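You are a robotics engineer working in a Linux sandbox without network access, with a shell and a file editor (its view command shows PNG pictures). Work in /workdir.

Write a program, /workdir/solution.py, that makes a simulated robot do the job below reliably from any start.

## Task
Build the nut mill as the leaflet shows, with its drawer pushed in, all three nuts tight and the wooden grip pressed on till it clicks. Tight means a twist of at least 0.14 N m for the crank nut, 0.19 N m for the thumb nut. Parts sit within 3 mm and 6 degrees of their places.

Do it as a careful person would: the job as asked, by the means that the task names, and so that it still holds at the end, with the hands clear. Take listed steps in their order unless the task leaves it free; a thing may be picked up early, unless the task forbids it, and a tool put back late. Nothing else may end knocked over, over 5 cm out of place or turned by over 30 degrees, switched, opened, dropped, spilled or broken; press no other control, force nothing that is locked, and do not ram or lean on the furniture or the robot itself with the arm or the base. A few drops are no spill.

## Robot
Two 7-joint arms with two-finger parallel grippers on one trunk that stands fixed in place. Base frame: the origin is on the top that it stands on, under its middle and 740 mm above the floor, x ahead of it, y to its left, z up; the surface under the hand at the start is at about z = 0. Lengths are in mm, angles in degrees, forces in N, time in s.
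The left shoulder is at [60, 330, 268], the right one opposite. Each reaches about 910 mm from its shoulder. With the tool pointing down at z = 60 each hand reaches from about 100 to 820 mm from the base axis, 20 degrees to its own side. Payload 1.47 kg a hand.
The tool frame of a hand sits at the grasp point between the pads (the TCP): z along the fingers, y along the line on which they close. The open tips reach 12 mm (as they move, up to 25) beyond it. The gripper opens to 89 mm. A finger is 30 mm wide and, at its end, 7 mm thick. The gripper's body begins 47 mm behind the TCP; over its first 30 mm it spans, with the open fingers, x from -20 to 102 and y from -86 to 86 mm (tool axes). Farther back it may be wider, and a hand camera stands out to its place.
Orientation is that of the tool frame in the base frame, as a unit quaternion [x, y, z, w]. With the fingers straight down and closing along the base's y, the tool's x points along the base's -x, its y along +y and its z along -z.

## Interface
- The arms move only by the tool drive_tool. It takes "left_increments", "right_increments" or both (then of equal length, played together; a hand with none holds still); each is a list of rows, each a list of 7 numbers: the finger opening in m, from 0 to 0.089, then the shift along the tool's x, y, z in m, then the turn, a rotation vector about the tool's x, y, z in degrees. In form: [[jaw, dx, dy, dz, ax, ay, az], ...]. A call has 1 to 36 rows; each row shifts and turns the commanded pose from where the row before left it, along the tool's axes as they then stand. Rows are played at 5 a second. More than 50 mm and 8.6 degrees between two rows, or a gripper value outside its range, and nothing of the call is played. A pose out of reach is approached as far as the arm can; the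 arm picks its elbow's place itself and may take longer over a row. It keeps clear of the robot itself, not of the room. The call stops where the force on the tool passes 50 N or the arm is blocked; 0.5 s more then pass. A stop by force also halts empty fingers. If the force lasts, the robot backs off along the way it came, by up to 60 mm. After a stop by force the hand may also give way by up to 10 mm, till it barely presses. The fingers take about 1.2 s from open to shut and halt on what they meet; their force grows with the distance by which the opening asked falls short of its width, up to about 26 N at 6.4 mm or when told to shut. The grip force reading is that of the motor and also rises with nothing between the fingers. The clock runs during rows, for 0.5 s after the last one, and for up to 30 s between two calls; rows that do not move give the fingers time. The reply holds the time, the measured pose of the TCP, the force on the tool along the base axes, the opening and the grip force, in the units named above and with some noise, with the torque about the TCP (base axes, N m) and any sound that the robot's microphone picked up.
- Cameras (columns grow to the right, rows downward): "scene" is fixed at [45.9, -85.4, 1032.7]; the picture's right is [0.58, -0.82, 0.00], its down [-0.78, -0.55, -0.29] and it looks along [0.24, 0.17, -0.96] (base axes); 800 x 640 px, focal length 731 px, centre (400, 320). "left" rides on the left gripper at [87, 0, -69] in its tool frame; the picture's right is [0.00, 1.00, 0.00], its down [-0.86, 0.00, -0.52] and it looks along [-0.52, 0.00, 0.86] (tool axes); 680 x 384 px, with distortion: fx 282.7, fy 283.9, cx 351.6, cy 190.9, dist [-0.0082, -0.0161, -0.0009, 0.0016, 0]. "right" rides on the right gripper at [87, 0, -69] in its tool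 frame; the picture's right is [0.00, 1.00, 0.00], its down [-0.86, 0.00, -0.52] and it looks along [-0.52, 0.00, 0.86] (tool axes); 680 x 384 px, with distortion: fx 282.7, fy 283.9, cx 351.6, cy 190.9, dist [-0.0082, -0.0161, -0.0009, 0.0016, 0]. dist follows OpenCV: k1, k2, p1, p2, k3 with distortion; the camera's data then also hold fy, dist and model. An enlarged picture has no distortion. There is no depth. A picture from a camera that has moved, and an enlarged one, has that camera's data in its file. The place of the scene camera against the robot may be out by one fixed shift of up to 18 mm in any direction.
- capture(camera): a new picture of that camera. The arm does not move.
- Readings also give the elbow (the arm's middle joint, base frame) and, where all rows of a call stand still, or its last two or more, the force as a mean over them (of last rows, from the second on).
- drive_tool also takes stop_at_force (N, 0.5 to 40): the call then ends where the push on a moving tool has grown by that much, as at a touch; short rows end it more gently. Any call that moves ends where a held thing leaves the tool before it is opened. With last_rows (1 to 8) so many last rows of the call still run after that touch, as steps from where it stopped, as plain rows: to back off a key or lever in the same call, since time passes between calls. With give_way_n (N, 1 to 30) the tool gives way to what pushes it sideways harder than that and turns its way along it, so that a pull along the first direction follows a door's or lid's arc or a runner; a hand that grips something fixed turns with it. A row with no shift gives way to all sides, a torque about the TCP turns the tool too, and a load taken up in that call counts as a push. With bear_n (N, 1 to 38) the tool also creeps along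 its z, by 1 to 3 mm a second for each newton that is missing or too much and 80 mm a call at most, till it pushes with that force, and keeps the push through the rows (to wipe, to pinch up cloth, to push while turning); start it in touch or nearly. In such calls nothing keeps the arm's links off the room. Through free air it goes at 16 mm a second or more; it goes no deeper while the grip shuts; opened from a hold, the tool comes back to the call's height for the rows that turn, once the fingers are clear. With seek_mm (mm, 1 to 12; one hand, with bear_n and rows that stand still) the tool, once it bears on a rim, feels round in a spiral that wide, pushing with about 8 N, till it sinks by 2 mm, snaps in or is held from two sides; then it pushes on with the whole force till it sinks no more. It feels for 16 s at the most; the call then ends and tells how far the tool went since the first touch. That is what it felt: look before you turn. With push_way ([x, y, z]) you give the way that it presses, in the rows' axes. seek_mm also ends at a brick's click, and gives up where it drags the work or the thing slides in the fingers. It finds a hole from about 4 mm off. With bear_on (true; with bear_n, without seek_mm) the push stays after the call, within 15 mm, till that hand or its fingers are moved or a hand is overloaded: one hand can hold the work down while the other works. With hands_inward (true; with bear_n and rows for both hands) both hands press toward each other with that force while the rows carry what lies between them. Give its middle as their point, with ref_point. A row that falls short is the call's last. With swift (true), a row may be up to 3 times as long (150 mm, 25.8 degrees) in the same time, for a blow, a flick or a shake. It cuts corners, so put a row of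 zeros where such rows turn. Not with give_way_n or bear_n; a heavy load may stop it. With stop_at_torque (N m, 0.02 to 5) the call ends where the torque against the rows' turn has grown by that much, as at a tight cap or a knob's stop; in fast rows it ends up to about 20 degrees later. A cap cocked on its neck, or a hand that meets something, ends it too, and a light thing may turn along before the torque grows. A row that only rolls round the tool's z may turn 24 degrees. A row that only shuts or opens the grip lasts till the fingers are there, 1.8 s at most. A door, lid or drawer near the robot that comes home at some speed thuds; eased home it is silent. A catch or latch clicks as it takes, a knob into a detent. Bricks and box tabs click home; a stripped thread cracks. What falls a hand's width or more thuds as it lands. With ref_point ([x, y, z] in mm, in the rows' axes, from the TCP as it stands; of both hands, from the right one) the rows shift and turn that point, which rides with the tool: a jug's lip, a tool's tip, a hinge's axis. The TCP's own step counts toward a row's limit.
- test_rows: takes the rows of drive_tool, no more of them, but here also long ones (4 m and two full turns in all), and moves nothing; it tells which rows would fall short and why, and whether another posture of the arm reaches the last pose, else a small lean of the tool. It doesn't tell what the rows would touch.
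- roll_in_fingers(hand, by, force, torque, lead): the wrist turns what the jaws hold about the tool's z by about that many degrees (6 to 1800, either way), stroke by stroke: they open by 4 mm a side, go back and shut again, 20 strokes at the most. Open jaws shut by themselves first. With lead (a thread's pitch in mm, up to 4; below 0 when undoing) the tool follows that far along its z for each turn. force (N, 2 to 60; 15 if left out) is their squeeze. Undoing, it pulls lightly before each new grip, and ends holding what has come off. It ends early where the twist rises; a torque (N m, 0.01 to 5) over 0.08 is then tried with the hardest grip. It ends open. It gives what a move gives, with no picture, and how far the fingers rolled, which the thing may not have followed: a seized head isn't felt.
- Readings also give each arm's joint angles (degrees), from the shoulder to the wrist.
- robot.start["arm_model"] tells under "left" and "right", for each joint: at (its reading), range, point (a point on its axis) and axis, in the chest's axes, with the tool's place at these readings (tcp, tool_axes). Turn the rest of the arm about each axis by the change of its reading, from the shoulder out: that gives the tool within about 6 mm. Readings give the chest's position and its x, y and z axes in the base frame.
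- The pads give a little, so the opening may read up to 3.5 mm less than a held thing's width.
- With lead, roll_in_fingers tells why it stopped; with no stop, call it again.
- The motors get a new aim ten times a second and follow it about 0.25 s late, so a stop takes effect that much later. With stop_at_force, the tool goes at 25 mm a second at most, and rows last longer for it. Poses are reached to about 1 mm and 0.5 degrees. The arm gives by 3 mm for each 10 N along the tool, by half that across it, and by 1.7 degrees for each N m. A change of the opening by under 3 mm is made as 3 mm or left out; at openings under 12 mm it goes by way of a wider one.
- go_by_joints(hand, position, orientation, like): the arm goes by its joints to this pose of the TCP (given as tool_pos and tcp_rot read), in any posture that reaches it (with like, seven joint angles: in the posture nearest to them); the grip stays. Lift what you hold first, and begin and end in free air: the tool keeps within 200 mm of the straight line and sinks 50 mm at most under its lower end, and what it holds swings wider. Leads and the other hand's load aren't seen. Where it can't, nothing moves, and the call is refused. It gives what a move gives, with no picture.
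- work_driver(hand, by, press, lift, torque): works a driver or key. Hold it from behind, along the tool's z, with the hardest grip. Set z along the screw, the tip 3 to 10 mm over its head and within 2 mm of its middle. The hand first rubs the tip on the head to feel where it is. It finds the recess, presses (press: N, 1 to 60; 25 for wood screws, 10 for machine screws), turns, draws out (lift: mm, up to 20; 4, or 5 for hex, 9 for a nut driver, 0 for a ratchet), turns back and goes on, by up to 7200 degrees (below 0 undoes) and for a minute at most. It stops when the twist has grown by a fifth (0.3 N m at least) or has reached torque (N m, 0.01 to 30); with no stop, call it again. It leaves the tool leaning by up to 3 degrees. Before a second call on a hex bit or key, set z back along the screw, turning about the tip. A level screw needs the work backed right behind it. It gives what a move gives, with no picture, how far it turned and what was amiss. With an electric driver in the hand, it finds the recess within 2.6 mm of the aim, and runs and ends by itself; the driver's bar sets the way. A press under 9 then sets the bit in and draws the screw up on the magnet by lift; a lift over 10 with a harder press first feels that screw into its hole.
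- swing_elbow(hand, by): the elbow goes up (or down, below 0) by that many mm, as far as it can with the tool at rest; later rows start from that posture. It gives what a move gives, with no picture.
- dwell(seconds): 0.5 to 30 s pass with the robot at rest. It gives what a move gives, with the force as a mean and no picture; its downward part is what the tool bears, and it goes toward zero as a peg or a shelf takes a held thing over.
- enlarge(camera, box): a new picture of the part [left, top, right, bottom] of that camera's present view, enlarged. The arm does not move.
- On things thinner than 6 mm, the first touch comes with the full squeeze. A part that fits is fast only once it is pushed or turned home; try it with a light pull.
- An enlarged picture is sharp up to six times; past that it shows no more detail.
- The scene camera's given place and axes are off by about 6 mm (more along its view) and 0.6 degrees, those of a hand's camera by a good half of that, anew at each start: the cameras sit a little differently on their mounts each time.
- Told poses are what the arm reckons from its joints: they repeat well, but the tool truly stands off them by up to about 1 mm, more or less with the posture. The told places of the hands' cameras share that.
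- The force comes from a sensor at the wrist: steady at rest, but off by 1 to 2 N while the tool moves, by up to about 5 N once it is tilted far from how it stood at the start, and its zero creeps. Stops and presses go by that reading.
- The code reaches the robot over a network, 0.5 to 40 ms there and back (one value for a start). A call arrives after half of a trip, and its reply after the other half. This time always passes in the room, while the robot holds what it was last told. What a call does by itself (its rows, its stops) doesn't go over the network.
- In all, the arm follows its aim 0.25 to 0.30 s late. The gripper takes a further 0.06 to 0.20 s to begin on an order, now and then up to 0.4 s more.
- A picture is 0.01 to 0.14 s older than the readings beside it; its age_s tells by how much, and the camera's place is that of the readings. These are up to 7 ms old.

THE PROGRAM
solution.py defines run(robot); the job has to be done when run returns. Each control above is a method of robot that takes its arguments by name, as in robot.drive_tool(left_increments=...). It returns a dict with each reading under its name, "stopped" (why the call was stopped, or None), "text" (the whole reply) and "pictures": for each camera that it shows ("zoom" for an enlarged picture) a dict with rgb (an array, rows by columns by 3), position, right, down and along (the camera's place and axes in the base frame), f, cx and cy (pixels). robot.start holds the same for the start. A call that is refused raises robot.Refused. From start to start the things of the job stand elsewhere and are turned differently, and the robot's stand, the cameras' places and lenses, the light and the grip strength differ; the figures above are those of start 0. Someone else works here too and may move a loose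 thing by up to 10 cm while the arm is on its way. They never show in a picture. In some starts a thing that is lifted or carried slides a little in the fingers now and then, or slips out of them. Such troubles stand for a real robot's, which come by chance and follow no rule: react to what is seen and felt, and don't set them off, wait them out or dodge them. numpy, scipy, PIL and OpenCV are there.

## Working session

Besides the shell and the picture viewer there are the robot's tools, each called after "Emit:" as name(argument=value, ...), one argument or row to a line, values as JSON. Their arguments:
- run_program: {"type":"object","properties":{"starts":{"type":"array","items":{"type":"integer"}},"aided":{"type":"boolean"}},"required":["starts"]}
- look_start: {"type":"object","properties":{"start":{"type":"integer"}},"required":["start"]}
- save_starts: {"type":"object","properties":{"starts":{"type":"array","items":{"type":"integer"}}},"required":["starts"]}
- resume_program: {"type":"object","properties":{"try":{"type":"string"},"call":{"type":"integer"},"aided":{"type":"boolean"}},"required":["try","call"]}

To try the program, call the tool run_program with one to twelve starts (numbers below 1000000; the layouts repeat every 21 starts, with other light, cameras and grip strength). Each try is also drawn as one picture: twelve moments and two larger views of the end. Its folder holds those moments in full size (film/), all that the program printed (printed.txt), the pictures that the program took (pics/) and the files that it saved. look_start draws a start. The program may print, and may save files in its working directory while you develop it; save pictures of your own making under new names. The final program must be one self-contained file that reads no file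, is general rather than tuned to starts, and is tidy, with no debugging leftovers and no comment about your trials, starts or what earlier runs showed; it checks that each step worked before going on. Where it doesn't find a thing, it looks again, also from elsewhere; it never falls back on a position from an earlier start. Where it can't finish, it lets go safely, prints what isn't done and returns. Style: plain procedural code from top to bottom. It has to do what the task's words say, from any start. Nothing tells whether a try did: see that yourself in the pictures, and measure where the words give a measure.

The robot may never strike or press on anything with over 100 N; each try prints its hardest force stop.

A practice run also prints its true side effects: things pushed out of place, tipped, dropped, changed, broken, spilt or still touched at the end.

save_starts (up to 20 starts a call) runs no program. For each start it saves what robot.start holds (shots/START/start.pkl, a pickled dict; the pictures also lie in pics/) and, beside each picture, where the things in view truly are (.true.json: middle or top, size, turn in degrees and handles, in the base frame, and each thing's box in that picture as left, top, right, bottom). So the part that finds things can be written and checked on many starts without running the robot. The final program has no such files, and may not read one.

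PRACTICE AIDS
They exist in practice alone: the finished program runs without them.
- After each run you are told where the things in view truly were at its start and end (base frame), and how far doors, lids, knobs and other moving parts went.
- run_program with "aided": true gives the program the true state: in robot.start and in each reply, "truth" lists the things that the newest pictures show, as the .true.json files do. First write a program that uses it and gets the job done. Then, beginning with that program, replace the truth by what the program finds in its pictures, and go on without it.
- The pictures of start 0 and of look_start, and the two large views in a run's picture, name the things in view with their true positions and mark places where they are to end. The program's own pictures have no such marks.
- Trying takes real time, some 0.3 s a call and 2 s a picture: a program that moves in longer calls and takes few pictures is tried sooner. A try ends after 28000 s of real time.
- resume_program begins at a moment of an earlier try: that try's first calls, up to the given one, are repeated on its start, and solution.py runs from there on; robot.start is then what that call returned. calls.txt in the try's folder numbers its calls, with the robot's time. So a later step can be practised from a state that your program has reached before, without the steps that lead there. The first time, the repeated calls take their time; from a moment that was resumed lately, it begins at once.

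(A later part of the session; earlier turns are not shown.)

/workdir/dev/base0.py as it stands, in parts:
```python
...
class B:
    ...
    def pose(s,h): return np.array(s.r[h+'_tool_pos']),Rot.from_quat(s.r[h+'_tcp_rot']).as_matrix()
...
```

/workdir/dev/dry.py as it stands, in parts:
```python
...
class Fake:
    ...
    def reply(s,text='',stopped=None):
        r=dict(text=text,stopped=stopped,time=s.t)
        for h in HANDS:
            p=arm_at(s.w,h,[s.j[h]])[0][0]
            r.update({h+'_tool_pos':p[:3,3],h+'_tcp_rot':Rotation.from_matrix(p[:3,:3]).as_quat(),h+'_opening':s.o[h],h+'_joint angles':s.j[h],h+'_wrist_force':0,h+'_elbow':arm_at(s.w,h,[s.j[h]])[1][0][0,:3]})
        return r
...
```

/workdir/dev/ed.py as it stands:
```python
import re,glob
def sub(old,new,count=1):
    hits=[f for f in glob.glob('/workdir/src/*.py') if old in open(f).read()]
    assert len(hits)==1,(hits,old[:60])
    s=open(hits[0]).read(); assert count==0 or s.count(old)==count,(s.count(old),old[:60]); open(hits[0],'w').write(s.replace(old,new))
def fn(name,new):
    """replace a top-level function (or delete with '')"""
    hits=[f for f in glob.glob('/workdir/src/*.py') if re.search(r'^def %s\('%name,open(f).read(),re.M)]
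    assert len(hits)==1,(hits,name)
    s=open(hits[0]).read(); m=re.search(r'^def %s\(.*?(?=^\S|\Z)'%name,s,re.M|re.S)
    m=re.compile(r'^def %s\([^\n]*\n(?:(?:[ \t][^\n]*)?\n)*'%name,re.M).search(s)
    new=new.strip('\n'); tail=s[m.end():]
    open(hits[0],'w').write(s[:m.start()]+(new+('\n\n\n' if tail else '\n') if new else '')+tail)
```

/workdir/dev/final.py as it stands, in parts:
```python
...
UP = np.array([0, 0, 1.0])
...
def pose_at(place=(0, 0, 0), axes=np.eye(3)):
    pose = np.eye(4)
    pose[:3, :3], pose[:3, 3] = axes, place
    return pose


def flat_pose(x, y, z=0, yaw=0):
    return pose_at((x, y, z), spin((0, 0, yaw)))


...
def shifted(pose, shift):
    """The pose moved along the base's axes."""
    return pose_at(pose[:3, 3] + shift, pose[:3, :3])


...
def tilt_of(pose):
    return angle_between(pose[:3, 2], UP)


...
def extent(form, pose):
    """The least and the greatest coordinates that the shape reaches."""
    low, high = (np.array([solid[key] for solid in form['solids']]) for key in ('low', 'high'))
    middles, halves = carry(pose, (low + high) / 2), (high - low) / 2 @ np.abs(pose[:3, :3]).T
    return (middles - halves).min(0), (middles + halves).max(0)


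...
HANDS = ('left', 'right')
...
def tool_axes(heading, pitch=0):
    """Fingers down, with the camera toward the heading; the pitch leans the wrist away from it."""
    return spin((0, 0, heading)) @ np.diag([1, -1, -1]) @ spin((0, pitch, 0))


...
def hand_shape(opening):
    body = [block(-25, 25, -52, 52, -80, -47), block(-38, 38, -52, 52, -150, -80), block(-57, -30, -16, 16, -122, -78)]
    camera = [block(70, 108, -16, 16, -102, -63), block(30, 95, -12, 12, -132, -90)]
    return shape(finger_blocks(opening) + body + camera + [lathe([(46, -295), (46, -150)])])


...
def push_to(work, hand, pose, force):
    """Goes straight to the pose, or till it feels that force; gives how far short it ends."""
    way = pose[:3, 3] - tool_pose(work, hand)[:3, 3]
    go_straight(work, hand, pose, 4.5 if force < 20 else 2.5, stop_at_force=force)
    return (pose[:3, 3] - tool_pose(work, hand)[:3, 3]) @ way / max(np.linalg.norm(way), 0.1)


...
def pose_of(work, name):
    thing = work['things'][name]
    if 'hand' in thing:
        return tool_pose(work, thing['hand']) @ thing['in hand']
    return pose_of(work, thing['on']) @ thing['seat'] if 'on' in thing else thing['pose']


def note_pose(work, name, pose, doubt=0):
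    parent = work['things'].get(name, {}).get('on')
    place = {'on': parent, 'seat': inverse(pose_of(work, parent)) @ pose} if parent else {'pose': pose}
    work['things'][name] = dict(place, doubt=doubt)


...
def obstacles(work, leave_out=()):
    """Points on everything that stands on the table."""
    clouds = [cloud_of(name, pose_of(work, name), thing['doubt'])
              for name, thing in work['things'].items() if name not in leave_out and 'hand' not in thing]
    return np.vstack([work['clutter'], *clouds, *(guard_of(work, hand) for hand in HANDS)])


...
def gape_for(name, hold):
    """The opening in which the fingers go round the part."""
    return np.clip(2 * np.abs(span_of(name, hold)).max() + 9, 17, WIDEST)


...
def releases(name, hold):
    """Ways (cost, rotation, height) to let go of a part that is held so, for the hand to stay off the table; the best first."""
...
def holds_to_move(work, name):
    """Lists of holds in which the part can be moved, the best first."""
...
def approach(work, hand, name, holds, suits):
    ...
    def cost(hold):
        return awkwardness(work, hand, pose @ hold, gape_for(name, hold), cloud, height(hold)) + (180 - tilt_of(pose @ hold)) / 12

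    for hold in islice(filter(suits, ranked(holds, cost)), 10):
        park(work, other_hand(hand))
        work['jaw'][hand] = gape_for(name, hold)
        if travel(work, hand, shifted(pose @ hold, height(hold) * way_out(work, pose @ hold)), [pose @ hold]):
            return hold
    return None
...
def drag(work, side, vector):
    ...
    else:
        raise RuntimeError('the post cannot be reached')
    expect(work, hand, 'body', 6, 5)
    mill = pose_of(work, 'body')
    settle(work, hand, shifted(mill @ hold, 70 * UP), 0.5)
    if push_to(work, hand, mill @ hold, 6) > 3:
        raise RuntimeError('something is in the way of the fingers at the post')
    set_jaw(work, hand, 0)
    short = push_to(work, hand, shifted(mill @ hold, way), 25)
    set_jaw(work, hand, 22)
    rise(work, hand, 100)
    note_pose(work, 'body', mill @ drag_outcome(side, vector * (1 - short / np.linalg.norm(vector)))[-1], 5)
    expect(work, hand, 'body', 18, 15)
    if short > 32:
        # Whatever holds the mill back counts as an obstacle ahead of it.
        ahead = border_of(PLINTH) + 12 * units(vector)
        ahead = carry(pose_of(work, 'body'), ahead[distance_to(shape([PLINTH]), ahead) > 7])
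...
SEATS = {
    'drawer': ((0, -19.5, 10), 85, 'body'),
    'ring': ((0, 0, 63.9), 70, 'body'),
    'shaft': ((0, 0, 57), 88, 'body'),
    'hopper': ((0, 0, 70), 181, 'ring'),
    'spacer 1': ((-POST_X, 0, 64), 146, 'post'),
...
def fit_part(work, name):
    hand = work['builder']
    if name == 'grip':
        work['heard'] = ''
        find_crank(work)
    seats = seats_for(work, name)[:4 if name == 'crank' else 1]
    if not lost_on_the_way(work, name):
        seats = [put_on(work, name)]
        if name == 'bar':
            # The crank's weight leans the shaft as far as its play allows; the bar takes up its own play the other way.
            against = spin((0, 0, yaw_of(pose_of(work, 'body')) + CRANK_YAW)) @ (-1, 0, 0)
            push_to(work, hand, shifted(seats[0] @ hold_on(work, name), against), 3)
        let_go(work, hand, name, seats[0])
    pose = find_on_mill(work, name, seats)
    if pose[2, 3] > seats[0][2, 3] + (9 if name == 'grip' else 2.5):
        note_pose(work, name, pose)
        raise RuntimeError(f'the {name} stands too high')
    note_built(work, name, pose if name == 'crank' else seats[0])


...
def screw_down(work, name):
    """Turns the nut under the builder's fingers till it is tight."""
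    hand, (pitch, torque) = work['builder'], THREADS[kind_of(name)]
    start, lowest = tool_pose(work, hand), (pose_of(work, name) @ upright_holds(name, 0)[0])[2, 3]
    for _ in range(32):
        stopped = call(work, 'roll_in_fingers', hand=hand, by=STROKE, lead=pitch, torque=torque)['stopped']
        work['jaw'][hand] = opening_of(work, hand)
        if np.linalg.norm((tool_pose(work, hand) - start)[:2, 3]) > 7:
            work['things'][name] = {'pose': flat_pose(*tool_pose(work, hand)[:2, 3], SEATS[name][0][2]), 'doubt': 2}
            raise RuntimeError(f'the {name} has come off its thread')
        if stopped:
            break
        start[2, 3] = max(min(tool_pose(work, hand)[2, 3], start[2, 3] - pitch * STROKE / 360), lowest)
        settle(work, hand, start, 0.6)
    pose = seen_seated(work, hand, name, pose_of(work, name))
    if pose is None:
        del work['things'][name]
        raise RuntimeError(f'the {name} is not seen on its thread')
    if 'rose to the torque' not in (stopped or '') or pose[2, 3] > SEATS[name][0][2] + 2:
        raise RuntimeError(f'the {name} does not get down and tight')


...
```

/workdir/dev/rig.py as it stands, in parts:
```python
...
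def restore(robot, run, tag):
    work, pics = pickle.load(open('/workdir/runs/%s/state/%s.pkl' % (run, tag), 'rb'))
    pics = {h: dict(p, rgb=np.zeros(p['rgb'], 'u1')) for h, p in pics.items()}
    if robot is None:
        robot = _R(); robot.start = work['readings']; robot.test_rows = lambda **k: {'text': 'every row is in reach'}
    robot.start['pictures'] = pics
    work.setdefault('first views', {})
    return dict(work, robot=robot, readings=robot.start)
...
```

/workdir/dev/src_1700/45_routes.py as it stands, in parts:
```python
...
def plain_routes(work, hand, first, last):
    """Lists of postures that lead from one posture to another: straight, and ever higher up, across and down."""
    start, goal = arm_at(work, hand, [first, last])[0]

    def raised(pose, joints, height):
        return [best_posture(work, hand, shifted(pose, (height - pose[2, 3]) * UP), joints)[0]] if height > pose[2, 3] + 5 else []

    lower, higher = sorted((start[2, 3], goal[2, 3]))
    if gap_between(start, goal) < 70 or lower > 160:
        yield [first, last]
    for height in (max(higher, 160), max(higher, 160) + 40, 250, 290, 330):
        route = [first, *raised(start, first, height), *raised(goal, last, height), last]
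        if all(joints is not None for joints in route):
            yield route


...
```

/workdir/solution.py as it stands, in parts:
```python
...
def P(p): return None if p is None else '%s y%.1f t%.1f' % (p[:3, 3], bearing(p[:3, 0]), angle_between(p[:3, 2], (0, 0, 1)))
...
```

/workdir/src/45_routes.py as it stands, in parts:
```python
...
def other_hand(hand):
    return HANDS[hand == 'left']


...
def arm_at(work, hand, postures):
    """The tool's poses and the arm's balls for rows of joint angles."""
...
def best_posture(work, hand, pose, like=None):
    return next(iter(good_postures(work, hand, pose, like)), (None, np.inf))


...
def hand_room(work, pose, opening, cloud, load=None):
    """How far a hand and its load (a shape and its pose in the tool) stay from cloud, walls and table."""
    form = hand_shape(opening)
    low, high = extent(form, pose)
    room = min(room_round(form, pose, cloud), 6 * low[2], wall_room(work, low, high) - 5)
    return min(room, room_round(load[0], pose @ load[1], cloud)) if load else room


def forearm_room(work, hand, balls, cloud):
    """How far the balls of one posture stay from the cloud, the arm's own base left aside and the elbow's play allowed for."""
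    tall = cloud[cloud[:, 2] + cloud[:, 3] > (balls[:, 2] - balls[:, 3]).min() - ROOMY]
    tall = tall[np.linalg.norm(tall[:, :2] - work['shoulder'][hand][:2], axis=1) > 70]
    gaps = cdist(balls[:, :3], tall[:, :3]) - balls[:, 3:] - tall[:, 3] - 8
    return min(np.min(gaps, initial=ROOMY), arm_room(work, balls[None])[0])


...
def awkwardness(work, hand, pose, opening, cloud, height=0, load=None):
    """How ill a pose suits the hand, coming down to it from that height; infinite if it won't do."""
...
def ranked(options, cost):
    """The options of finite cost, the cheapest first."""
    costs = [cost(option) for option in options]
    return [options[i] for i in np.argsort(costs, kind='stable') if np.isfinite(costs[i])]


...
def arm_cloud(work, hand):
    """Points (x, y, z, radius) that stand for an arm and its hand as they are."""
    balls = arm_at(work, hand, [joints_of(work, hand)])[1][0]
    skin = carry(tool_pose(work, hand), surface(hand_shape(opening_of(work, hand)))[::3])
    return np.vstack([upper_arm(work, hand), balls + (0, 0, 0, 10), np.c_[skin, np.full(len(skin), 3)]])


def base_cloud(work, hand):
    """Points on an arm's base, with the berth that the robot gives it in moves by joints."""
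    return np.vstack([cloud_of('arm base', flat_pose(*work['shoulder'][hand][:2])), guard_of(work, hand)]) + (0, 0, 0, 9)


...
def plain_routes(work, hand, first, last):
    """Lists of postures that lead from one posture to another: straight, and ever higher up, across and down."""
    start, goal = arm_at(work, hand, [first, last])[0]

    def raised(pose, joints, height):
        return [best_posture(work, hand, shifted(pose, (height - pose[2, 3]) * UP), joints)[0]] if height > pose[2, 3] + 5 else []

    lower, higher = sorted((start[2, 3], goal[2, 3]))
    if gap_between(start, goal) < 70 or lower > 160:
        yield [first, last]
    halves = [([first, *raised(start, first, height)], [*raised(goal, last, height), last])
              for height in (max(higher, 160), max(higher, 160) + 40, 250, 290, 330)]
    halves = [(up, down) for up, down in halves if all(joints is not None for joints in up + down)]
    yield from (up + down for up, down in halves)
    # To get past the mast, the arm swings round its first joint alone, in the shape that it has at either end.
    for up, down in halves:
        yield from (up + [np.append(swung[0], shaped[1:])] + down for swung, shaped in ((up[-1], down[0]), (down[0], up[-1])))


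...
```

```bash
cd /workdir; cat dev/t33.py; echo ------; cat dev/t35.py; echo -----; cat dev/dry.py | head -120
```

```text
src=open('/workdir/dev/dry.py').read()
exec(src.split("if __name__=='__main__':")[0])
def log(*a): print('%.0f'%time.process_time(),*a,flush=True)
work=restore(None,'057_start179','mishap256'); TAG='x'
work['robot']=Fake(work); work['readings']=work['robot'].reply()
p=flat_pose(16,214)
note_pose(work,'ring',p,1)
work['clutter']=work['clutter'][np.linalg.norm(work['clutter'][:,:2]-(16,214),axis=1)>70]
print(attempt(work,STEPS[1][1]))
------
src=open('/workdir/dev/dry.py').read()
exec(src.split("if __name__=='__main__':")[0])
work=restore(None,'057_start179','mishap256'); TAG='x'
work['robot']=Fake(work); work['readings']=work['robot'].reply()
p=flat_pose(16,214); note_pose(work,'ring',p,1)
work['clutter']=work['clutter'][np.linalg.norm(work['clutter'][:,:2]-(16,214),axis=1)>70]
hand='left'; work['jaw'][hand]=57
goal=pose_at((-5.3,201.7,75.8),tool_axes(-150,-37)); first=joints_of(work,hand); last=best_posture(work,hand,goal)[0]
print(first,last,P(tool_pose(work,hand)))
cloud = np.vstack([obstacles(work), arm_cloud(work, other_hand(hand)), *(base_cloud(work, arm) for arm in HANDS)])
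for z in (0,30,60,90,130,170,220):
    q=shifted(goal,z*UP); j,s=best_posture(work,hand,q,last)
    if j is None: print(z,None); continue
    b=arm_at(work,hand,[j])[1][0]
    print(z,j,'%.1f hand %.0f fore %.0f arm %.0f'%(s,hand_room(work,q,89,cloud),forearm_room(work,hand,b,cloud),arm_room(work,b[None])[0]))
for route in plain_routes(work,hand,first,last):
    steps=np.vstack([np.linspace(a,b,8)[1:] for a,b in zip(route,route[1:])]); ps,bs=arm_at(work,hand,steps)
    print('route',len(route))
    for q,b in zip(ps,bs): print('  ',P(q),'hand %.0f fore %.0f arm %.0f'%(hand_room(work,q,89,cloud),forearm_room(work,hand,b,cloud),arm_room(work,b[None])[0]))
    break
print('-----')
for z in (0,40,85,125,175,215):
    j=best_posture(work,hand,shifted(goal,z*UP),last)[0]
    ps,bs=arm_at(work,hand,[np.append(a,j[1:]) for a in range(0,130,10)])
    print(z,P(ps[0]),'hand',np.array([hand_room(work,q,89,cloud) for q in ps]).round(),'fore',np.array([forearm_room(work,hand,b,cloud) for b in bs]).round())
print('--- other shapes at the mast')
for z in (130,160,200,250,300,350):
  for r in (130,150,170,190):
    best=(-99,)
    for rel,pitch in product(range(0,360,30),(0,-20,-37,20,45)):
        q=pose_at((*(work['shoulder'][hand][:2]+r*np.array([np.cos(np.radians(-102)),np.sin(np.radians(-102))])),z),tool_axes(-102+rel,pitch))
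        h=hand_room(work,q,89,cloud)
        if h<=best[0]: continue
        for j,s in good_postures(work,hand,q)[:1]:
            m=min(h,forearm_room(work,hand,arm_at(work,hand,[j])[1][0],cloud))
            if m>best[0]: best=(m,rel,pitch,j)
    print(z,r,best)
-----
"""dry.py run tag [seed] : runs the planning with a fake robot and perfect sight"""
exec(open('/workdir/dev/rig.py').read())
OUT=[]
def log(*a): OUT.append(' '.join(map(str,a)))
def checkpoint(work,tag):
    if tag.startswith('mishap'):
        d = {k: v for k, v in work.items() if k != 'robot'}
        pics = {h: dict(p, rgb=p['rgb'].shape) for h, p in work['robot'].start['pictures'].items()}
        os.makedirs('/workdir/runs/dry/state',exist_ok=True); pickle.dump((d,pics),open('/workdir/runs/dry/state/%s.pkl'%TAG,'wb'))
class Fake:
    class Refused(Exception): pass
    def __init__(s,work):
        s.w=work; s.start=work['robot'].start; s.j={h:joints_of(work,h) for h in HANDS}; s.o={h:opening_of(work,h) for h in HANDS}; s.t=0; s.n=0
    def reply(s,text='',stopped=None):
        r=dict(text=text,stopped=stopped,time=s.t)
        for h in HANDS:
            p=arm_at(s.w,h,[s.j[h]])[0][0]
            r.update({h+'_tool_pos':p[:3,3],h+'_tcp_rot':Rotation.from_matrix(p[:3,:3]).as_quat(),h+'_opening':s.o[h],h+'_joint angles':s.j[h],h+'_wrist_force':0,h+'_elbow':arm_at(s.w,h,[s.j[h]])[1][0][0,:3]})
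        return r
    def play(s,h,rows):
        p=arm_at(s.w,h,[s.j[h]])[0][0]; ps=[]
        for r in rows: p=p@pose_at(np.array(r[1:4])*1000,spin(r[4:])); ps.append(p)
        js=followed(s.w,h,s.j[h],ps+ps[-1:]); lo,hi=s.w['ranges'][h].T
        return js,((js>=lo-1)&(js<=hi+1)).all() and np.abs(arm_at(s.w,h,js[-1:])[0][0]-p).max()<1
    def drive_tool(s,**k):
        h='left' if 'left_increments' in k else 'right'; rows=k[h+'_increments']; js,ok=s.play(h,rows)
        for r in rows: assert np.linalg.norm(r[1:4])<=.05 and np.linalg.norm(r[4:])<=8.6 and 0<=r[0]<=.089
        if not ok: log('!! limit',h,js[0],js[-1])
        s.j[h]=js[-1]; s.t+=.5+.2*len(rows); n=held_by(s.w,h); jaw=rows[-1][0]*1000
        s.o[h]=max(jaw,min(gape_for(n,hold_on(s.w,n))-9,85)) if n else jaw
        return s.reply()
    def dwell(s,seconds): return s.reply('heard: snap')
    def test_rows(s,**k):
        h='left' if 'left_increments' in k else 'right'
        return dict(text='every row is in reach' if s.play(h,k[h+'_increments'])[1] else 'short')
    def go_by_joints(s,hand,position,like,orientation):
        s.t+=.5+np.abs(np.array(like)-s.j[hand]).max()/45; s.j[hand]=np.array(like); return s.reply()
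    def roll_in_fingers(s,hand,by,lead,torque):
        s.drive_tool(**{hand+'_increments':[[.038,0,0,lead/2400/20,0,0,by/20]]*20}); s.n+=1
        g=wall_gaps(s.w,hand,s.j[hand],[])[0]
        if g<8: log('!! roll near wall',g)
        return s.reply(stopped='rose to the torque' if s.n%2==0 else None)
def measure(work,hand,name,*a): note_pose(work,name,pose_of(work,name)); return True
def note_held(*a): pass
def has_slid(*a): return False
def aim(*a): pass
def seen_seated(work,hand,name,seat): return seat
def survey(work): pass
def examine(work,name,rough):
    f=shape_of(name); m=middle_of(f,rough); views_of(work,m+level_grid(50,25)); e=settling(name)[2][np.argmax(WAYS_UP[:,2]@rough[2,:3])]
    log('   examine',name,P(rough),e)
    return 1,resting(f,rough[:3,:3] if e else spin((0,0,yaw_of(rough))),m*(1,1,0))
def look(*a): return None
_turn=turn_crank; TURN=[0]
def turn_crank(work,turn): TURN[0]=turn; log('turn',turn); _turn(work,turn)
def find_crank(work):
    hand=work['builder']; hub = pose_of(work, 'crank')[:3, 3]
    out, circle = bearing(hub - work['shoulder'][hand]), hub + rim(95, 20)[:, :3]
    if not any(go_to_see(work, hand, circle, out + roll, (-50, 0, 80)) for roll in (0, 100, -100)): raise RuntimeError('cannot see crank')
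    turn=flat_pose(*hub,TURN[0])@inverse(flat_pose(*hub,0)); TURN[0]=0
    for n in ('crank','grip'):
        if built(work,n): note_pose(work,n,turn@pose_of(work,n))
if __name__=='__main__':
    RUN,CK=sys.argv[1:3]; TAG=RUN
    work=restore(None,RUN,CK); work.setdefault('tried',set())
    for b in ('arm base 1','arm base 2'): work['things'][b]['doubt']=2
    work['robot']=Fake(work); work['readings']=work['robot'].reply()
    work.setdefault('searched',{}); work.setdefault('forked',{})
    if len(sys.argv)>3:
        dice=np.random.default_rng(int(sys.argv[3])); TAG=RUN+'_'+sys.argv[3]
        for n in dice.permutation([n for n in PARTS if n in work['things']])[:5]:
            n=str(n); A=[a for a in stances(kind_of(n),True) if a[2,2]<.9]; old=work['things'].pop(n); cl=obstacles(work)
            work['things'][n]=old; at=pose_of(work,n)[:3,3]*(1,1,0); del work['things'][n]; a=A[dice.integers(len(A))]
            if n=='shaft': a=spin((0,96,0))
            for r in range(10,900,3):
                p=resting(shape_of(n),spin((0,0,dice.uniform(0,360)))@a,at+np.append(dice.uniform(-r,r,2),0))
                if room_round(shape_of(n),p,cl)>3 and wall_room(work,*extent(shape_of(n),p))>5 and p[0,3]>60: break
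            note_pose(work,n,p,1); log('FALLEN',n,P(p))
    done=next(i for i,n in enumerate([*PARTS,None]) if n is None or not built(work,n))
    miss=[n for n in PARTS if n not in work['things']]
    attempt(work,make_safe); tries=0; slow=[]
    while done<len(STEPS) and tries<2:
        t=time.process_time(); ok=attempt(work,STEPS[done][1]); t=time.process_time()-t
        if t>15: slow.append('%s %.0f'%(STEPS[done][0][12:],t))
        if ok: done+=1; tries=0
        else: tries+=1; attempt(work,make_safe)
    for h in HANDS: attempt(work,park,h)
    os.makedirs('/workdir/dev/dry',exist_ok=True); open('/workdir/dev/dry/%s.txt'%TAG,'w').write('\n'.join(OUT)+'\n')
    print(RUN,'OK' if done==len(STEPS) else 'FAILED '+STEPS[done][0],'missing',miss,'sim %.0f cpu %.0f'%(work['robot'].t,time.process_time()),'moved',[l.split()[3] for l in OUT if 'set down' in l and l[0]=='#'],'drags',sum('dragged' in l for l in OUT),'noroute',sum('no route' in l for l in OUT),'slow',slow,[l[:90] for l in OUT if l.startswith(('!!','   WALL'))][:3])
```

```bash
cd /workdir; cat > dev/t36.py <<'E'
src=open('/workdir/dev/dry.py').read()
exec(src.split("if __name__=='__main__':")[0])
work=restore(None,'057_start179','mishap256'); TAG='x'
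work['robot']=Fake(work); work['readings']=work['robot'].reply()
p=flat_pose(16,214); note_pose(work,'ring',p,1)
work['clutter']=work['clutter'][np.linalg.norm(work['clutter'][:,:2]-(16,214),axis=1)>70]
hand='left'; work['jaw'][hand]=57
print(work['ranges'][hand].T)
cloud = np.vstack([obstacles(work), arm_cloud(work, other_hand(hand)), *(base_cloud(work, arm) for arm in HANDS)])
def room(js):
    ps,bs=arm_at(work,hand,js); m=99
    for q,b in zip(ps,bs):
        m=min(m,hand_room(work,q,57,cloud),forearm_room(work,hand,b,cloud))
        if m<0: break
    return m
sh=work['shoulder'][hand]
goals=[pose_at((-5.3,201.7,75.8),tool_axes(-150,-37))]
for goal in goals:
  last=best_posture(work,hand,goal)[0]; print(last)
  for z in (160,250):
    top=best_posture(work,hand,shifted(goal,(z-goal[2,3])*UP),last)[0]
    print(z,top,room([top]))
    res=[]
    for r,rel,pitch in product((160,),range(0,360,30),(0,-37,-20,20,45)):
        az=-100
        q=pose_at((*(sh[:2]+r*np.array([np.cos(np.radians(az)),np.sin(np.radians(az))])),z),tool_axes(az+rel,pitch))
        j=best_posture(work,hand,q)[0]
        if j is None: continue
        m=room([j+np.eye(7)[0]*d for d in (0,-20,20,-40,40,-60)])
        if m<8: continue
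        for d in (20,40,60):
            b=j+np.eye(7)[0]*d
            if b[0]>work['ranges'][hand][0,1]-5: continue
            res.append((round(m),round(room(np.linspace(b,top,14))),r,rel,pitch,d,j))
    for x in sorted(res,key=lambda x:-min(x[:2]))[:8]: print('  ',x)
E
timeout 250 python dev/t36.py
```

```text
[[-175. -116. -175.   -3. -175.  -95. -175.]
 [ 175.  118.  175.  181.  175.  178.  175.]]
[122.7 -16.4  10.6 163.5  -8.4  68.3 -12.5]
160 [134.7 -29.8  -1.  157.3 -10.1  88.5 -12.5] 25.0
250 [129.7 -36.1   3.9 146.2  -8.6 105.2 -17.5] 24.354649676335157
```

```bash
cd /workdir; python - <<'E'
s=open('dev/t36.py').read().split("goals=[")[0]+'''
def rooms(js):
    ps,bs=arm_at(work,hand,js)
    return np.array([min(hand_room(work,q,57,cloud),forearm_room(work,hand,b,cloud)) for q,b in zip(ps,bs)])
goal=pose_at((-5.3,201.7,75.8),tool_axes(-150,-37)); last=best_posture(work,hand,goal)[0]
for z in (160,250):
    top=best_posture(work,hand,shifted(goal,(z-goal[2,3])*UP),last)[0]
    print(z,top,rooms([np.append(a,top[1:]) for a in range(60,175,10)]).round())
    res=[]
    for r,rel,pitch in product((130,160,190),range(0,360,30),(0,-37,-20,20,45)):
        az=-100
        q=pose_at((*(sh[:2]+r*np.array([np.cos(np.radians(az)),np.sin(np.radians(az))])),z),tool_axes(az+rel,pitch))
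        j=best_posture(work,hand,q)[0]
        if j is None: continue
        if room([j])<8: continue
        m=rooms([np.append(a,j[1:]) for a in range(40,175,10)])
        res.append((m.min().round(),r,rel,pitch,j,m.round()))
    for x in sorted(res,key=lambda x:-x[0])[:7]: print('  ',*x)
'''
open('dev/t37.py','w').write(s)
E
timeout 250 python dev/t37.py; cat src/43_things.py | sed -n 1,69p
```

```text
[[-175. -116. -175.   -3. -175.  -95. -175.]
 [ 175.  118.  175.  181.  175.  178.  175.]]
160 [134.7 -29.8  -1.  157.3 -10.1  88.5 -12.5] [  1.   9.  20.  -3. -28. -20.  23.  25.  25.  25.  25.  25.]
   -13.0 190 90 45 [141.  -32.7   0.6 163.4 -31.9  83.8 145. ] [ -8. -10.  -8.  -2.   9.  -2. -13.  12.  25.  25.  25.  25.  25.  25.]
   -15.0 130 240 45 [  57.5  -30.7    7.5  160.5   19.5   93.1 -164.2] [ 10.   9.  12.  19.  15. -15. -15.   9.  24.  24.  24.  24.  24.  24.]
   -18.0 130 120 45 [142.5 -30.7  -7.5 160.5 -19.5  93.1 164.2] [-15. -16. -13.  -6.   6.  22.  -7. -18.   2.  24.  24.  24.  24.  24.]
   -18.0 130 330 -37 [119.3 -32.7  -3.2 159.   -9.4  90.   -9.8] [-14. -17. -14.  -8.   3.  11. -18. -18.  16.  25.  25.  25.  25.  25.]
   -20.0 160 60 -37 [ 47.5 -35.8  23.1 159.1  26.5  91.2  14.1] [ 20.  16.  15.  -2. -20.  -5.  -7.  -4.   2.  12.  25.  25.  25.   2.]
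   -21.0 130 30 -37 [ 80.7 -32.7   3.2 159.    9.4  90.    9.8] [ -4.  -6.  -4.   3.  13.  -7. -21.  -5.  25.  25.  25.  25.  25.  25.]
   -35.0 160 120 45 [131.6 -24.4  -0.2 156.5 -19.9  89.3 159.2] [ 17.  19.  25.  25.  20. -11. -35. -19.  17.  25.  25.  25.  25.  25.]
250 [129.7 -36.1   3.9 146.2  -8.6 105.2 -17.5] [-17. -12.  -2. -19. -29.   0.  12.  25.  25.  25.  25.  25.]
   -33.0 190 60 -37 [ 46.  -36.3  22.2 144.1  25.8 105.6  19.1] [ 17.  12. -10. -33. -32.  -7.  -9.  -6.   1.  11.  25.  25.   9. -23.]
   -34.0 160 120 45 [132.6 -32.3   0.2 146.7 -19.6 106.3 154.2] [ -8. -10.  -8.  -1.  10.  -8. -34. -24.  19.  25.  25.  25.  25.  25.]
   -35.0 160 240 45 [  44.4  -34.2   19.3  145.8   23.6  110.8 -164.2] [ 19.  15.   1. -19. -35. -13.   2.   5.  11.  21.  25.  25.  23.  -5.]
   -37.0 130 120 45 [141.1 -38.1  -3.9 150.  -18.3 110.3 159.2] [-31. -37. -37. -32. -22. -13. -10. -18.   8.  22.  22.  21.  21.  22.]
   -37.0 190 300 -37 [131.3 -33.5  -3.8 145.1 -20.6 100.7 -29.1] [-18. -21. -19. -13.  -2.   7. -27. -37.   0.  15.  25.  25.  25.  25.]
   -39.0 130 150 45 [105.2 -31.4  11.1 145.1  -6.9 109.1 162.8] [ 13.  12.  15.   1. -22. -39. -16.  21.  25.  25.  25.  25.  25.  25.]
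   -44.0 130 210 45 [ 105.4  -33.   -20.3  145.2    5.   108.5 -157.8] [-39. -44. -43. -37. -26.  -9.  12.   5. -33. -34.  -8.  25.  25.  25.]
# ---------------------------------------------------------------------------------------------
# What is known of the things: each stands at a pose, sits on another, or is in a hand
# ---------------------------------------------------------------------------------------------

def pose_of(work, name):
    thing = work['things'][name]
    if 'hand' in thing:
        return tool_pose(work, thing['hand']) @ thing['in hand']
    return pose_of(work, thing['on']) @ thing['seat'] if 'on' in thing else thing['pose']


def note_pose(work, name, pose, doubt=0):
    parent = work['things'].get(name, {}).get('on')
    place = {'on': parent, 'seat': inverse(pose_of(work, parent)) @ pose} if parent else {'pose': pose}
    work['things'][name] = dict(place, doubt=doubt)


def riders(work, name):
    return [other for other, thing in work['things'].items() if thing.get('on') == name]


def built(work, name):
    return name in riders(work, 'body')


def loose_parts(work):
    return [name for name in PARTS if 'pose' in work['things'].get(name, {})]


def held_by(work, hand):
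    return next((name for name, thing in work['things'].items() if thing.get('hand') == hand), None)


def hold_on(work, name):
    """The pose of the tool in the axes of the part that it holds."""
    return inverse(work['things'][name]['in hand'])


def form_of(work, name):
    """A thing's shape, together with the parts that sit on it."""
    return dict(shape_of(name), fitted=[(shape_of(other), work['things'][other]['seat']) for other in riders(work, name)])


def things_near(work, place, name):
    """The shapes and poses of the things that may hide some of the named one at that place."""
    return [(shape_of(other), pose_of(work, other)) for other in work['things'] if other not in (name, *riders(work, name))
            and distance_to(shape_of(other), carry(inverse(pose_of(work, other)), [place]))[0] < 130]


def neighbours(work, name):
    return things_near(work, pose_of(work, name)[:3, 3], name)


def cloud_of(name, pose, doubt=0):
    """Points (x, y, z, doubt) on a thing at that pose."""
    skin = carry(pose, surface(shape_of(name)))
    return np.c_[skin, np.full(len(skin), doubt)]


def guard_of(work, hand):
    """The ball (x, y, z, radius) at an arm's base that the robot keeps its hands out of."""
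    return np.append(work['shoulder'][hand][:2] + (16.5, 0), (55, 69))


def obstacles(work, leave_out=()):
    """Points on everything that stands on the table."""
    clouds = [cloud_of(name, pose_of(work, name), thing['doubt'])
              for name, thing in work['things'].items() if name not in leave_out and 'hand' not in thing]
    return np.vstack([work['clutter'], *clouds, *(guard_of(work, hand) for hand in HANDS)])
```

```bash
cd /workdir; python - <<'E'
s=open('dev/t36.py').read().split("hand='left'")[0]+'''
name='ring'; pose=pose_of(work,name); cloud=obstacles(work,[name]); top=24
for hand in HANDS:
  for k,holds in enumerate(holds_to_move(work,name)):
    out=[]
    for hold in holds:
        h=top + 25 - extent(hand_shape(gape_for(name, hold)), pose @ hold)[0][2]
        c=awkwardness(work, hand, pose @ hold, gape_for(name, hold), cloud, h)
        if np.isfinite(c): out.append((round(c+(180 - tilt_of(pose @ hold)) / 12,1),P(pose@hold),best_posture(work,hand,pose@hold)[0],bool(releases(name,hold))))
    print(hand,k,len(holds),len(out))
    if k==1:
        for o in sorted(out,key=lambda o:o[0]): print('  ',*o)
'''
open('dev/t38.py','w').write(s)
E
timeout 250 python dev/t38.py
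```

```text
left 0 0 0
left 1 192 24
   3.9 [ 12.6 212.   38.3] y-150.0 t143.0 [113.6 -11.7  18.2 168.3  -9.5  58.4 -12.1] True
   4.0 [ 14.8 212.8  38.3] y-135.0 t150.0 [124.8 -18.5  -3.8 172.2  -9.6  56.   -6.1] True
   4.1 [ 12.2 213.   38.3] y-165.0 t143.0 [140.4 -13.8  -2.8 170.8 -19.6  58.4 -11.5] True
   4.3 [ 13.2 211.2  38.3] y-135.0 t143.0 [100.9 -10.1  23.5 166.4  -3.9  59.3  -9.2] True
   4.6 [ 14.6 213.2  38.3] y-150.0 t150.0 [133.  -20.5  -5.9 173.8 -15.6  55.9  -9.9] True
   5.3 [ 15.2 212.6  38.3] y-120.0 t150.0 [114.2 -17.5   0.8 171.3  -2.8  56.   -3. ] True
   6.1 [ 12.  214.   38.3] y180.0 t143.0 [154.9 -17.8 -11.1 174.  -27.7  58.8 -12.7] True
   6.2 [ 14.4 213.6  38.3] y-165.0 t150.0 [162.3 -26.7 -33.8 175.2 -33.8  60.6  -4.7] True
   7.1 [ 14.  210.6  38.3] y-120.0 t143.0 [114.5  -8.4   0.9 165.3  -3.   60.1  -2.2] True
   7.5 [ 14.6 213.2  38.3] y30.0 t150.0 [119.9 -20.8   9.7 174.1  -8.9  54.8 165.1] True
   7.5 [ 14.8 212.8  38.3] y45.0 t150.0 [ 97.7 -20.5  28.  172.3   3.5  55.5 163.9] True
   7.6 [  9.5 214.   37.9] y0.0 t135.0 [125.   -7.5  25.5 168.5 -20.8  60.3 166.5] True
   8.0 [  9.7 212.3  37.9] y15.0 t135.0 [ 95.3  -5.3  46.9 164.7 -14.9  61.7 167.9] True
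   8.2 [ 15.2 212.6  38.3] y60.0 t150.0 [ 75.8 -23.2  45.9 170.9  16.4  57.8 162. ] True
   8.7 [ 10.4 210.8  37.9] y30.0 t135.0 [ 50.6 -13.   86.2 161.9  -0.   62.4 161.5] True
   8.8 [  5.5 211.2  35.5] y15.0 t120.0 [-158.3   23.2  -51.4  153.4   -1.4   69.4  158.8] True
   8.9 [  5.1 214.   35.5] y0.0 t120.0 [-154.    17.4  -47.   157.6  -11.1   66.7  163.3] True
   9.0 [ 14.4 213.6  38.3] y15.0 t150.0 [138.7 -23.7  -5.2 176.3 -20.5  55.6 165.3] True
   9.1 [  6.6 208.6  35.5] y30.0 t120.0 [-163.5   29.2  -55.1  149.7    7.9   73.2  154.8] True
   9.4 [ 11.4 209.4  37.9] y45.0 t135.0 [-143.1   24.9  -85.4  159.1   16.6   66.7  153.2] True
   9.9 [  8.3 206.3  35.5] y45.0 t120.0 [159.5  20.  -31.3 147.4   0.6  74.9 168.4] True
   10.9 [  5.5 216.8  35.5] y-15.0 t120.0 [-142.4   13.7  -48.9  162.4  -18.    64.1  165.6] True
   11.8 [ 14.3 214.   38.3] y180.0 t150.0 [-169.2  -47.   -63.4  175.7  -57.1   78.9    4.4] True
   14.4 [ 12.8 208.4  37.9] y60.0 t135.0 [-154.6   22.   -83.7  157.8   18.1   68.2  158.7] True
left 2 192 24
left 3 192 26
left 4 144 15
left 5 120 12
right 0 0 0
right 1 192 14
   8.9 [ 12.  214.   38.3] y180.0 t143.0 [148.5  52.  -49.7 101.2   2.6  52.5 -73.7] True
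   9.1 [  9.5 214.   37.9] y0.0 t135.0 [149.3  55.7 -48.9  97.5  -3.7  57.  112.5] True
   9.3 [ 12.2 213.   38.3] y-165.0 t143.0 [153.3  48.3 -51.8 111.9  -1.3  38.2 -82.4] True
   9.3 [  9.7 212.3  37.9] y15.0 t135.0 [151.8  48.4 -47.8 110.  -16.4  41.7 111.4] True
   9.4 [  5.5 211.2  35.5] y15.0 t120.0 [151.8  53.6 -43.1 104.6 -31.7  52.  126.9] True
   10.0 [ 14.4 213.6  38.3] y-165.0 t150.0 [ 157.6   53.6  -59.2  111.8   22.3   39.5 -101.8] True
   10.0 [  5.1 214.   35.5] y0.0 t120.0 [149.3  63.6 -46.5  88.9 -13.8  67.5 121.4] True
   10.1 [ 14.3 214.   38.3] y180.0 t150.0 [150.8  52.9 -54.7 103.6  15.7  50.4 -84.5] True
   10.5 [  6.6 208.6  35.5] y30.0 t120.0 [149.2  44.1 -39.1 116.1 -57.   41.8 137.9] True
   12.0 [ 14.3 214.   38.3] y0.0 t150.0 [150.8  52.9 -54.7 103.6  15.7  50.4  95.5] True
   13.4 [ 16.3 213.5  36.9] y-60.0 t165.0 [  35.9   45.3   57.7  119.4  -58.2   32.6 -169.7] True
   13.8 [  5.5 216.8  35.5] y-15.0 t120.0 [141.   72.6 -47.6  68.6  -3.4  86.4 122.1] True
   13.9 [ 14.6 213.2  38.3] y-150.0 t150.0 [ 167.3   64.5  -68.2  116.8   49.8   36.4 -133.5] True
   14.3 [ 12.6 212.   38.3] y-150.0 t143.0 [ 170.1   66.7  -67.5  118.5   43.5   31.6 -125.3] True
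right 2 192 14
right 3 192 15
right 4 144 7
right 5 120 4
```

```bash
cd /workdir; cp -r src dev/src_1900; python - <<'E'
import sys; sys.path.insert(0,'/workdir/dev')
from ed import *
sub('''    halves = [([first, *raised(start, first, height)], [*raised(goal, last, height), last])
              for height in (max(higher, 160), max(higher, 160) + 40, 250, 290, 330)]
    halves = [(up, down) for up, down in halves if all(joints is not None for joints in up + down)]
    yield from (up + down for up, down in halves)
    # To get past the mast, the arm swings round its first joint alone, in the shape that it has at either end.
    for up, down in halves:
        yield from (up + [np.append(swung[0], shaped[1:])] + down for swung, shaped in ((up[-1], down[0]), (down[0], up[-1])))
''','''    for height in (max(higher, 160), max(higher, 160) + 40, 250, 290, 330):
        route = [first, *raised(start, first, height), *raised(goal, last, height), last]
        if all(joints is not None for joints in route):
            yield route
''')
E
diff <(sed -n '/^def plain_routes/,/^def winding/p' dev/src_1700/45_routes.py) <(sed -n '/^def plain_routes/,/^def winding/p' src/45_routes.py)
python - <<'E'
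import sys; sys.path.insert(0,'/workdir/dev')
from ed import *
sub('''        return awkwardness(work, hand, pose @ hold, gape_for(name, hold), cloud, height(hold)) + (180 - tilt_of(pose @ hold)) / 12

    for hold in islice(filter(suits, ranked(holds, cost)), 10):
''','''        return awkwardness(work, hand, pose @ hold, gape_for(name, hold), cloud, height(hold)) + (180 - tilt_of(pose @ hold)) / 12

    def past_mast(hold):
        return best_posture(work, hand, pose @ hold)[0][0] > 90

    for hold in islice(filter(suits, sorted(ranked(holds, cost), key=past_mast)), 10):
''')
E
timeout 400 python dev/t33.py 2>&1 | cut -c1-170 | head -70
```

```text
1 STEP ring 256 MB 85
13    no route left [  2.2 190.2  75.7] y60.0 t150.0
27    no route left [ 10.4 210.8  75.5] y30.0 t135.0
40    no route left [  5.5 211.2  73.4] y15.0 t120.0
50    no route left [  5.1 214.   73.4] y0.0 t120.0
62    no route left [  6.6 208.6  73.4] y30.0 t120.0
74    no route left [ 11.4 209.4  75.5] y45.0 t135.0
86    no route left [  0.8 218.1  73.4] y-15.0 t120.0
96    no route left [  4.8 214.   75.7] y180.0 t150.0
107    no route left [ 12.8 208.4  75.5] y60.0 t135.0
118    no route left [ -5.3 201.7  75.8] y-150.0 t143.0
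119    no route left [320. 560. 300.] y40.0 t180.0
126    no route right [ 24.6 199.1  74.2] y-60.0 t165.0
126    no route left [320. 560. 300.] y40.0 t180.0
138    no route right [  2.  214.   75.8] y180.0 t143.0
138    no route left [320. 560. 300.] y40.0 t180.0
150    no route right [ -1.  214.   75.5] y0.0 t135.0
150    no route left [320. 560. 300.] y40.0 t180.0
161    no route right [ -3.1 208.9  75.8] y-165.0 t143.0
161    no route left [320. 560. 300.] y40.0 t180.0
174    no route right [  9.7 212.3  75.5] y15.0 t135.0
174    no route left [320. 560. 300.] y40.0 t180.0
186    no route right [  5.5 211.2  73.4] y15.0 t120.0
186    no route left [320. 560. 300.] y40.0 t180.0
200    no route right [  5.1 214.   73.4] y0.0 t120.0
200    no route left [320. 560. 300.] y40.0 t180.0
212    no route right [ -0.6 209.6  75.7] y-165.0 t150.0
212    no route left [320. 560. 300.] y40.0 t180.0
223    no route right [  4.8 214.   75.7] y180.0 t150.0
223    no route left [320. 560. 300.] y40.0 t180.0
235    no route right [  6.6 208.6  73.4] y30.0 t120.0
248    no route left [  2.2 190.2  75.7] y60.0 t150.0
261    no route left [ 10.4 210.8  75.5] y30.0 t135.0
275    no route left [  5.5 211.2  73.4] y15.0 t120.0
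285    no route left [  5.1 214.   73.4] y0.0 t120.0
295    no route left [  6.6 208.6  73.4] y30.0 t120.0
309    no route left [ 11.4 209.4  75.5] y45.0 t135.0
321    no route left [  0.8 218.1  73.4] y-15.0 t120.0
331    no route left [  4.8 214.   75.7] y180.0 t150.0
342    no route left [ 12.8 208.4  75.5] y60.0 t135.0
354    no route left [ -5.3 201.7  75.8] y-150.0 t143.0
356    no route left [320. 560. 300.] y40.0 t180.0
362    no route right [ 24.6 199.1  74.2] y-60.0 t165.0
362    no route left [320. 560. 300.] y40.0 t180.0
374    no route right [  2.  214.   75.8] y180.0 t143.0
374    no route left [320. 560. 300.] y40.0 t180.0
387    no route right [ -1.  214.   75.5] y0.0 t135.0
387    no route left [320. 560. 300.] y40.0 t180.0
```

```bash
cd /workdir; python - <<'E'
import sys; sys.path.insert(0,'/workdir/dev')
from ed import *
sub('''    def past_mast(hold):
        return best_posture(work, hand, pose @ hold)[0][0] > 90

    for hold in islice(filter(suits, sorted(ranked(holds, cost), key=past_mast)), 10):
''','''    for hold in islice(filter(suits, ranked(holds, cost)), 10):
''')
sub("short = push_to(work, hand, shifted(mill @ hold, way), 25)","short = push_to(work, hand, shifted(mill @ hold, way + UP), 35)")
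sub("(9 if name == 'grip' else 2.5)","(9 if name == 'grip' else 3.2)")
sub("pose[2, 3] > SEATS[name][0][2] + 2:","pose[2, 3] > SEATS[name][0][2] + 2.6:")
E
diff -r dev/src_1900 src; python dev/lint.py; python dev/build.py; cat dev/build.py; wc -l dev/final.py
```

```text
diff -r dev/src_1900/45_routes.py src/45_routes.py
239,245c239,242
<     halves = [([first, *raised(start, first, height)], [*raised(goal, last, height), last])
<               for height in (max(higher, 160), max(higher, 160) + 40, 250, 290, 330)]
<     halves = [(up, down) for up, down in halves if all(joints is not None for joints in up + down)]
<     yield from (up + down for up, down in halves)
<     # To get past the mast, the arm swings round its first joint alone, in the shape that it has at either end.
<     for up, down in halves:
<         yield from (up + [np.append(swung[0], shaped[1:])] + down for swung, shaped in ((up[-1], down[0]), (down[0], up[-1])))
---
>     for height in (max(higher, 160), max(higher, 160) + 40, 250, 290, 330):
>         route = [first, *raised(start, first, height), *raised(goal, last, height), last]
>         if all(joints is not None for joints in route):
>             yield route
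diff -r dev/src_1900/70_siting.py src/70_siting.py
153c153
<     short = push_to(work, hand, shifted(mill @ hold, way), 25)
---
>     short = push_to(work, hand, shifted(mill @ hold, way + UP), 35)
diff -r dev/src_1900/80_steps.py src/80_steps.py
304c304
<     if pose[2, 3] > seats[0][2, 3] + (9 if name == 'grip' else 2.5):
---
>     if pose[2, 3] > seats[0][2, 3] + (9 if name == 'grip' else 3.2):
353c353
<     if 'rose to the torque' not in (stopped or '') or pose[2, 3] > SEATS[name][0][2] + 2:
---
>     if 'rose to the torque' not in (stopped or '') or pose[2, 3] > SEATS[name][0][2] + 2.6:
unused [] dups set() lines 2864
2848 lines; longest 149
"""build.py [out] : src -> one clean file"""
import glob,re,sys,ast
parts=[]
for f in sorted(glob.glob('/workdir/src/[0-9]*.py')):
    lines=[l for l in open(f).read().strip('\n').split('\n') if not re.match(r"\s*(log\(|show\(|checkpoint\(|if .*: log\(|work\['height'\] =)",l)]
    parts.append('\n'.join(lines).replace(' as refusal:',':'))
s='\n\n\n'.join(parts)+'\n'
t=ast.parse(s)
for fn in ast.walk(t):
    if isinstance(fn,ast.FunctionDef):
        st={n.id for n in ast.walk(fn) if isinstance(n,ast.Name) and isinstance(n.ctx,ast.Store)}|{a.arg for a in fn.args.args}
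        ld={n.id for n in ast.walk(fn) if isinstance(n,ast.Name) and isinstance(n.ctx,ast.Load)}
        if st-ld-{'_'}: print('unused in',fn.name,st-ld-{'_'})
for w in ('log(','show(','checkpoint','truth','traceback',"'calls'",' P('): 
    for l in s.split('\n'):
        if re.search(r'(?<![\w.])'+re.escape(w.strip()),l): print('left:',l)
open(sys.argv[1] if len(sys.argv)>1 else '/workdir/dev/final.py','w').write(s); print(s.count('\n'),'lines; longest',max(map(len,s.split('\n'))))
2848 dev/final.py
```

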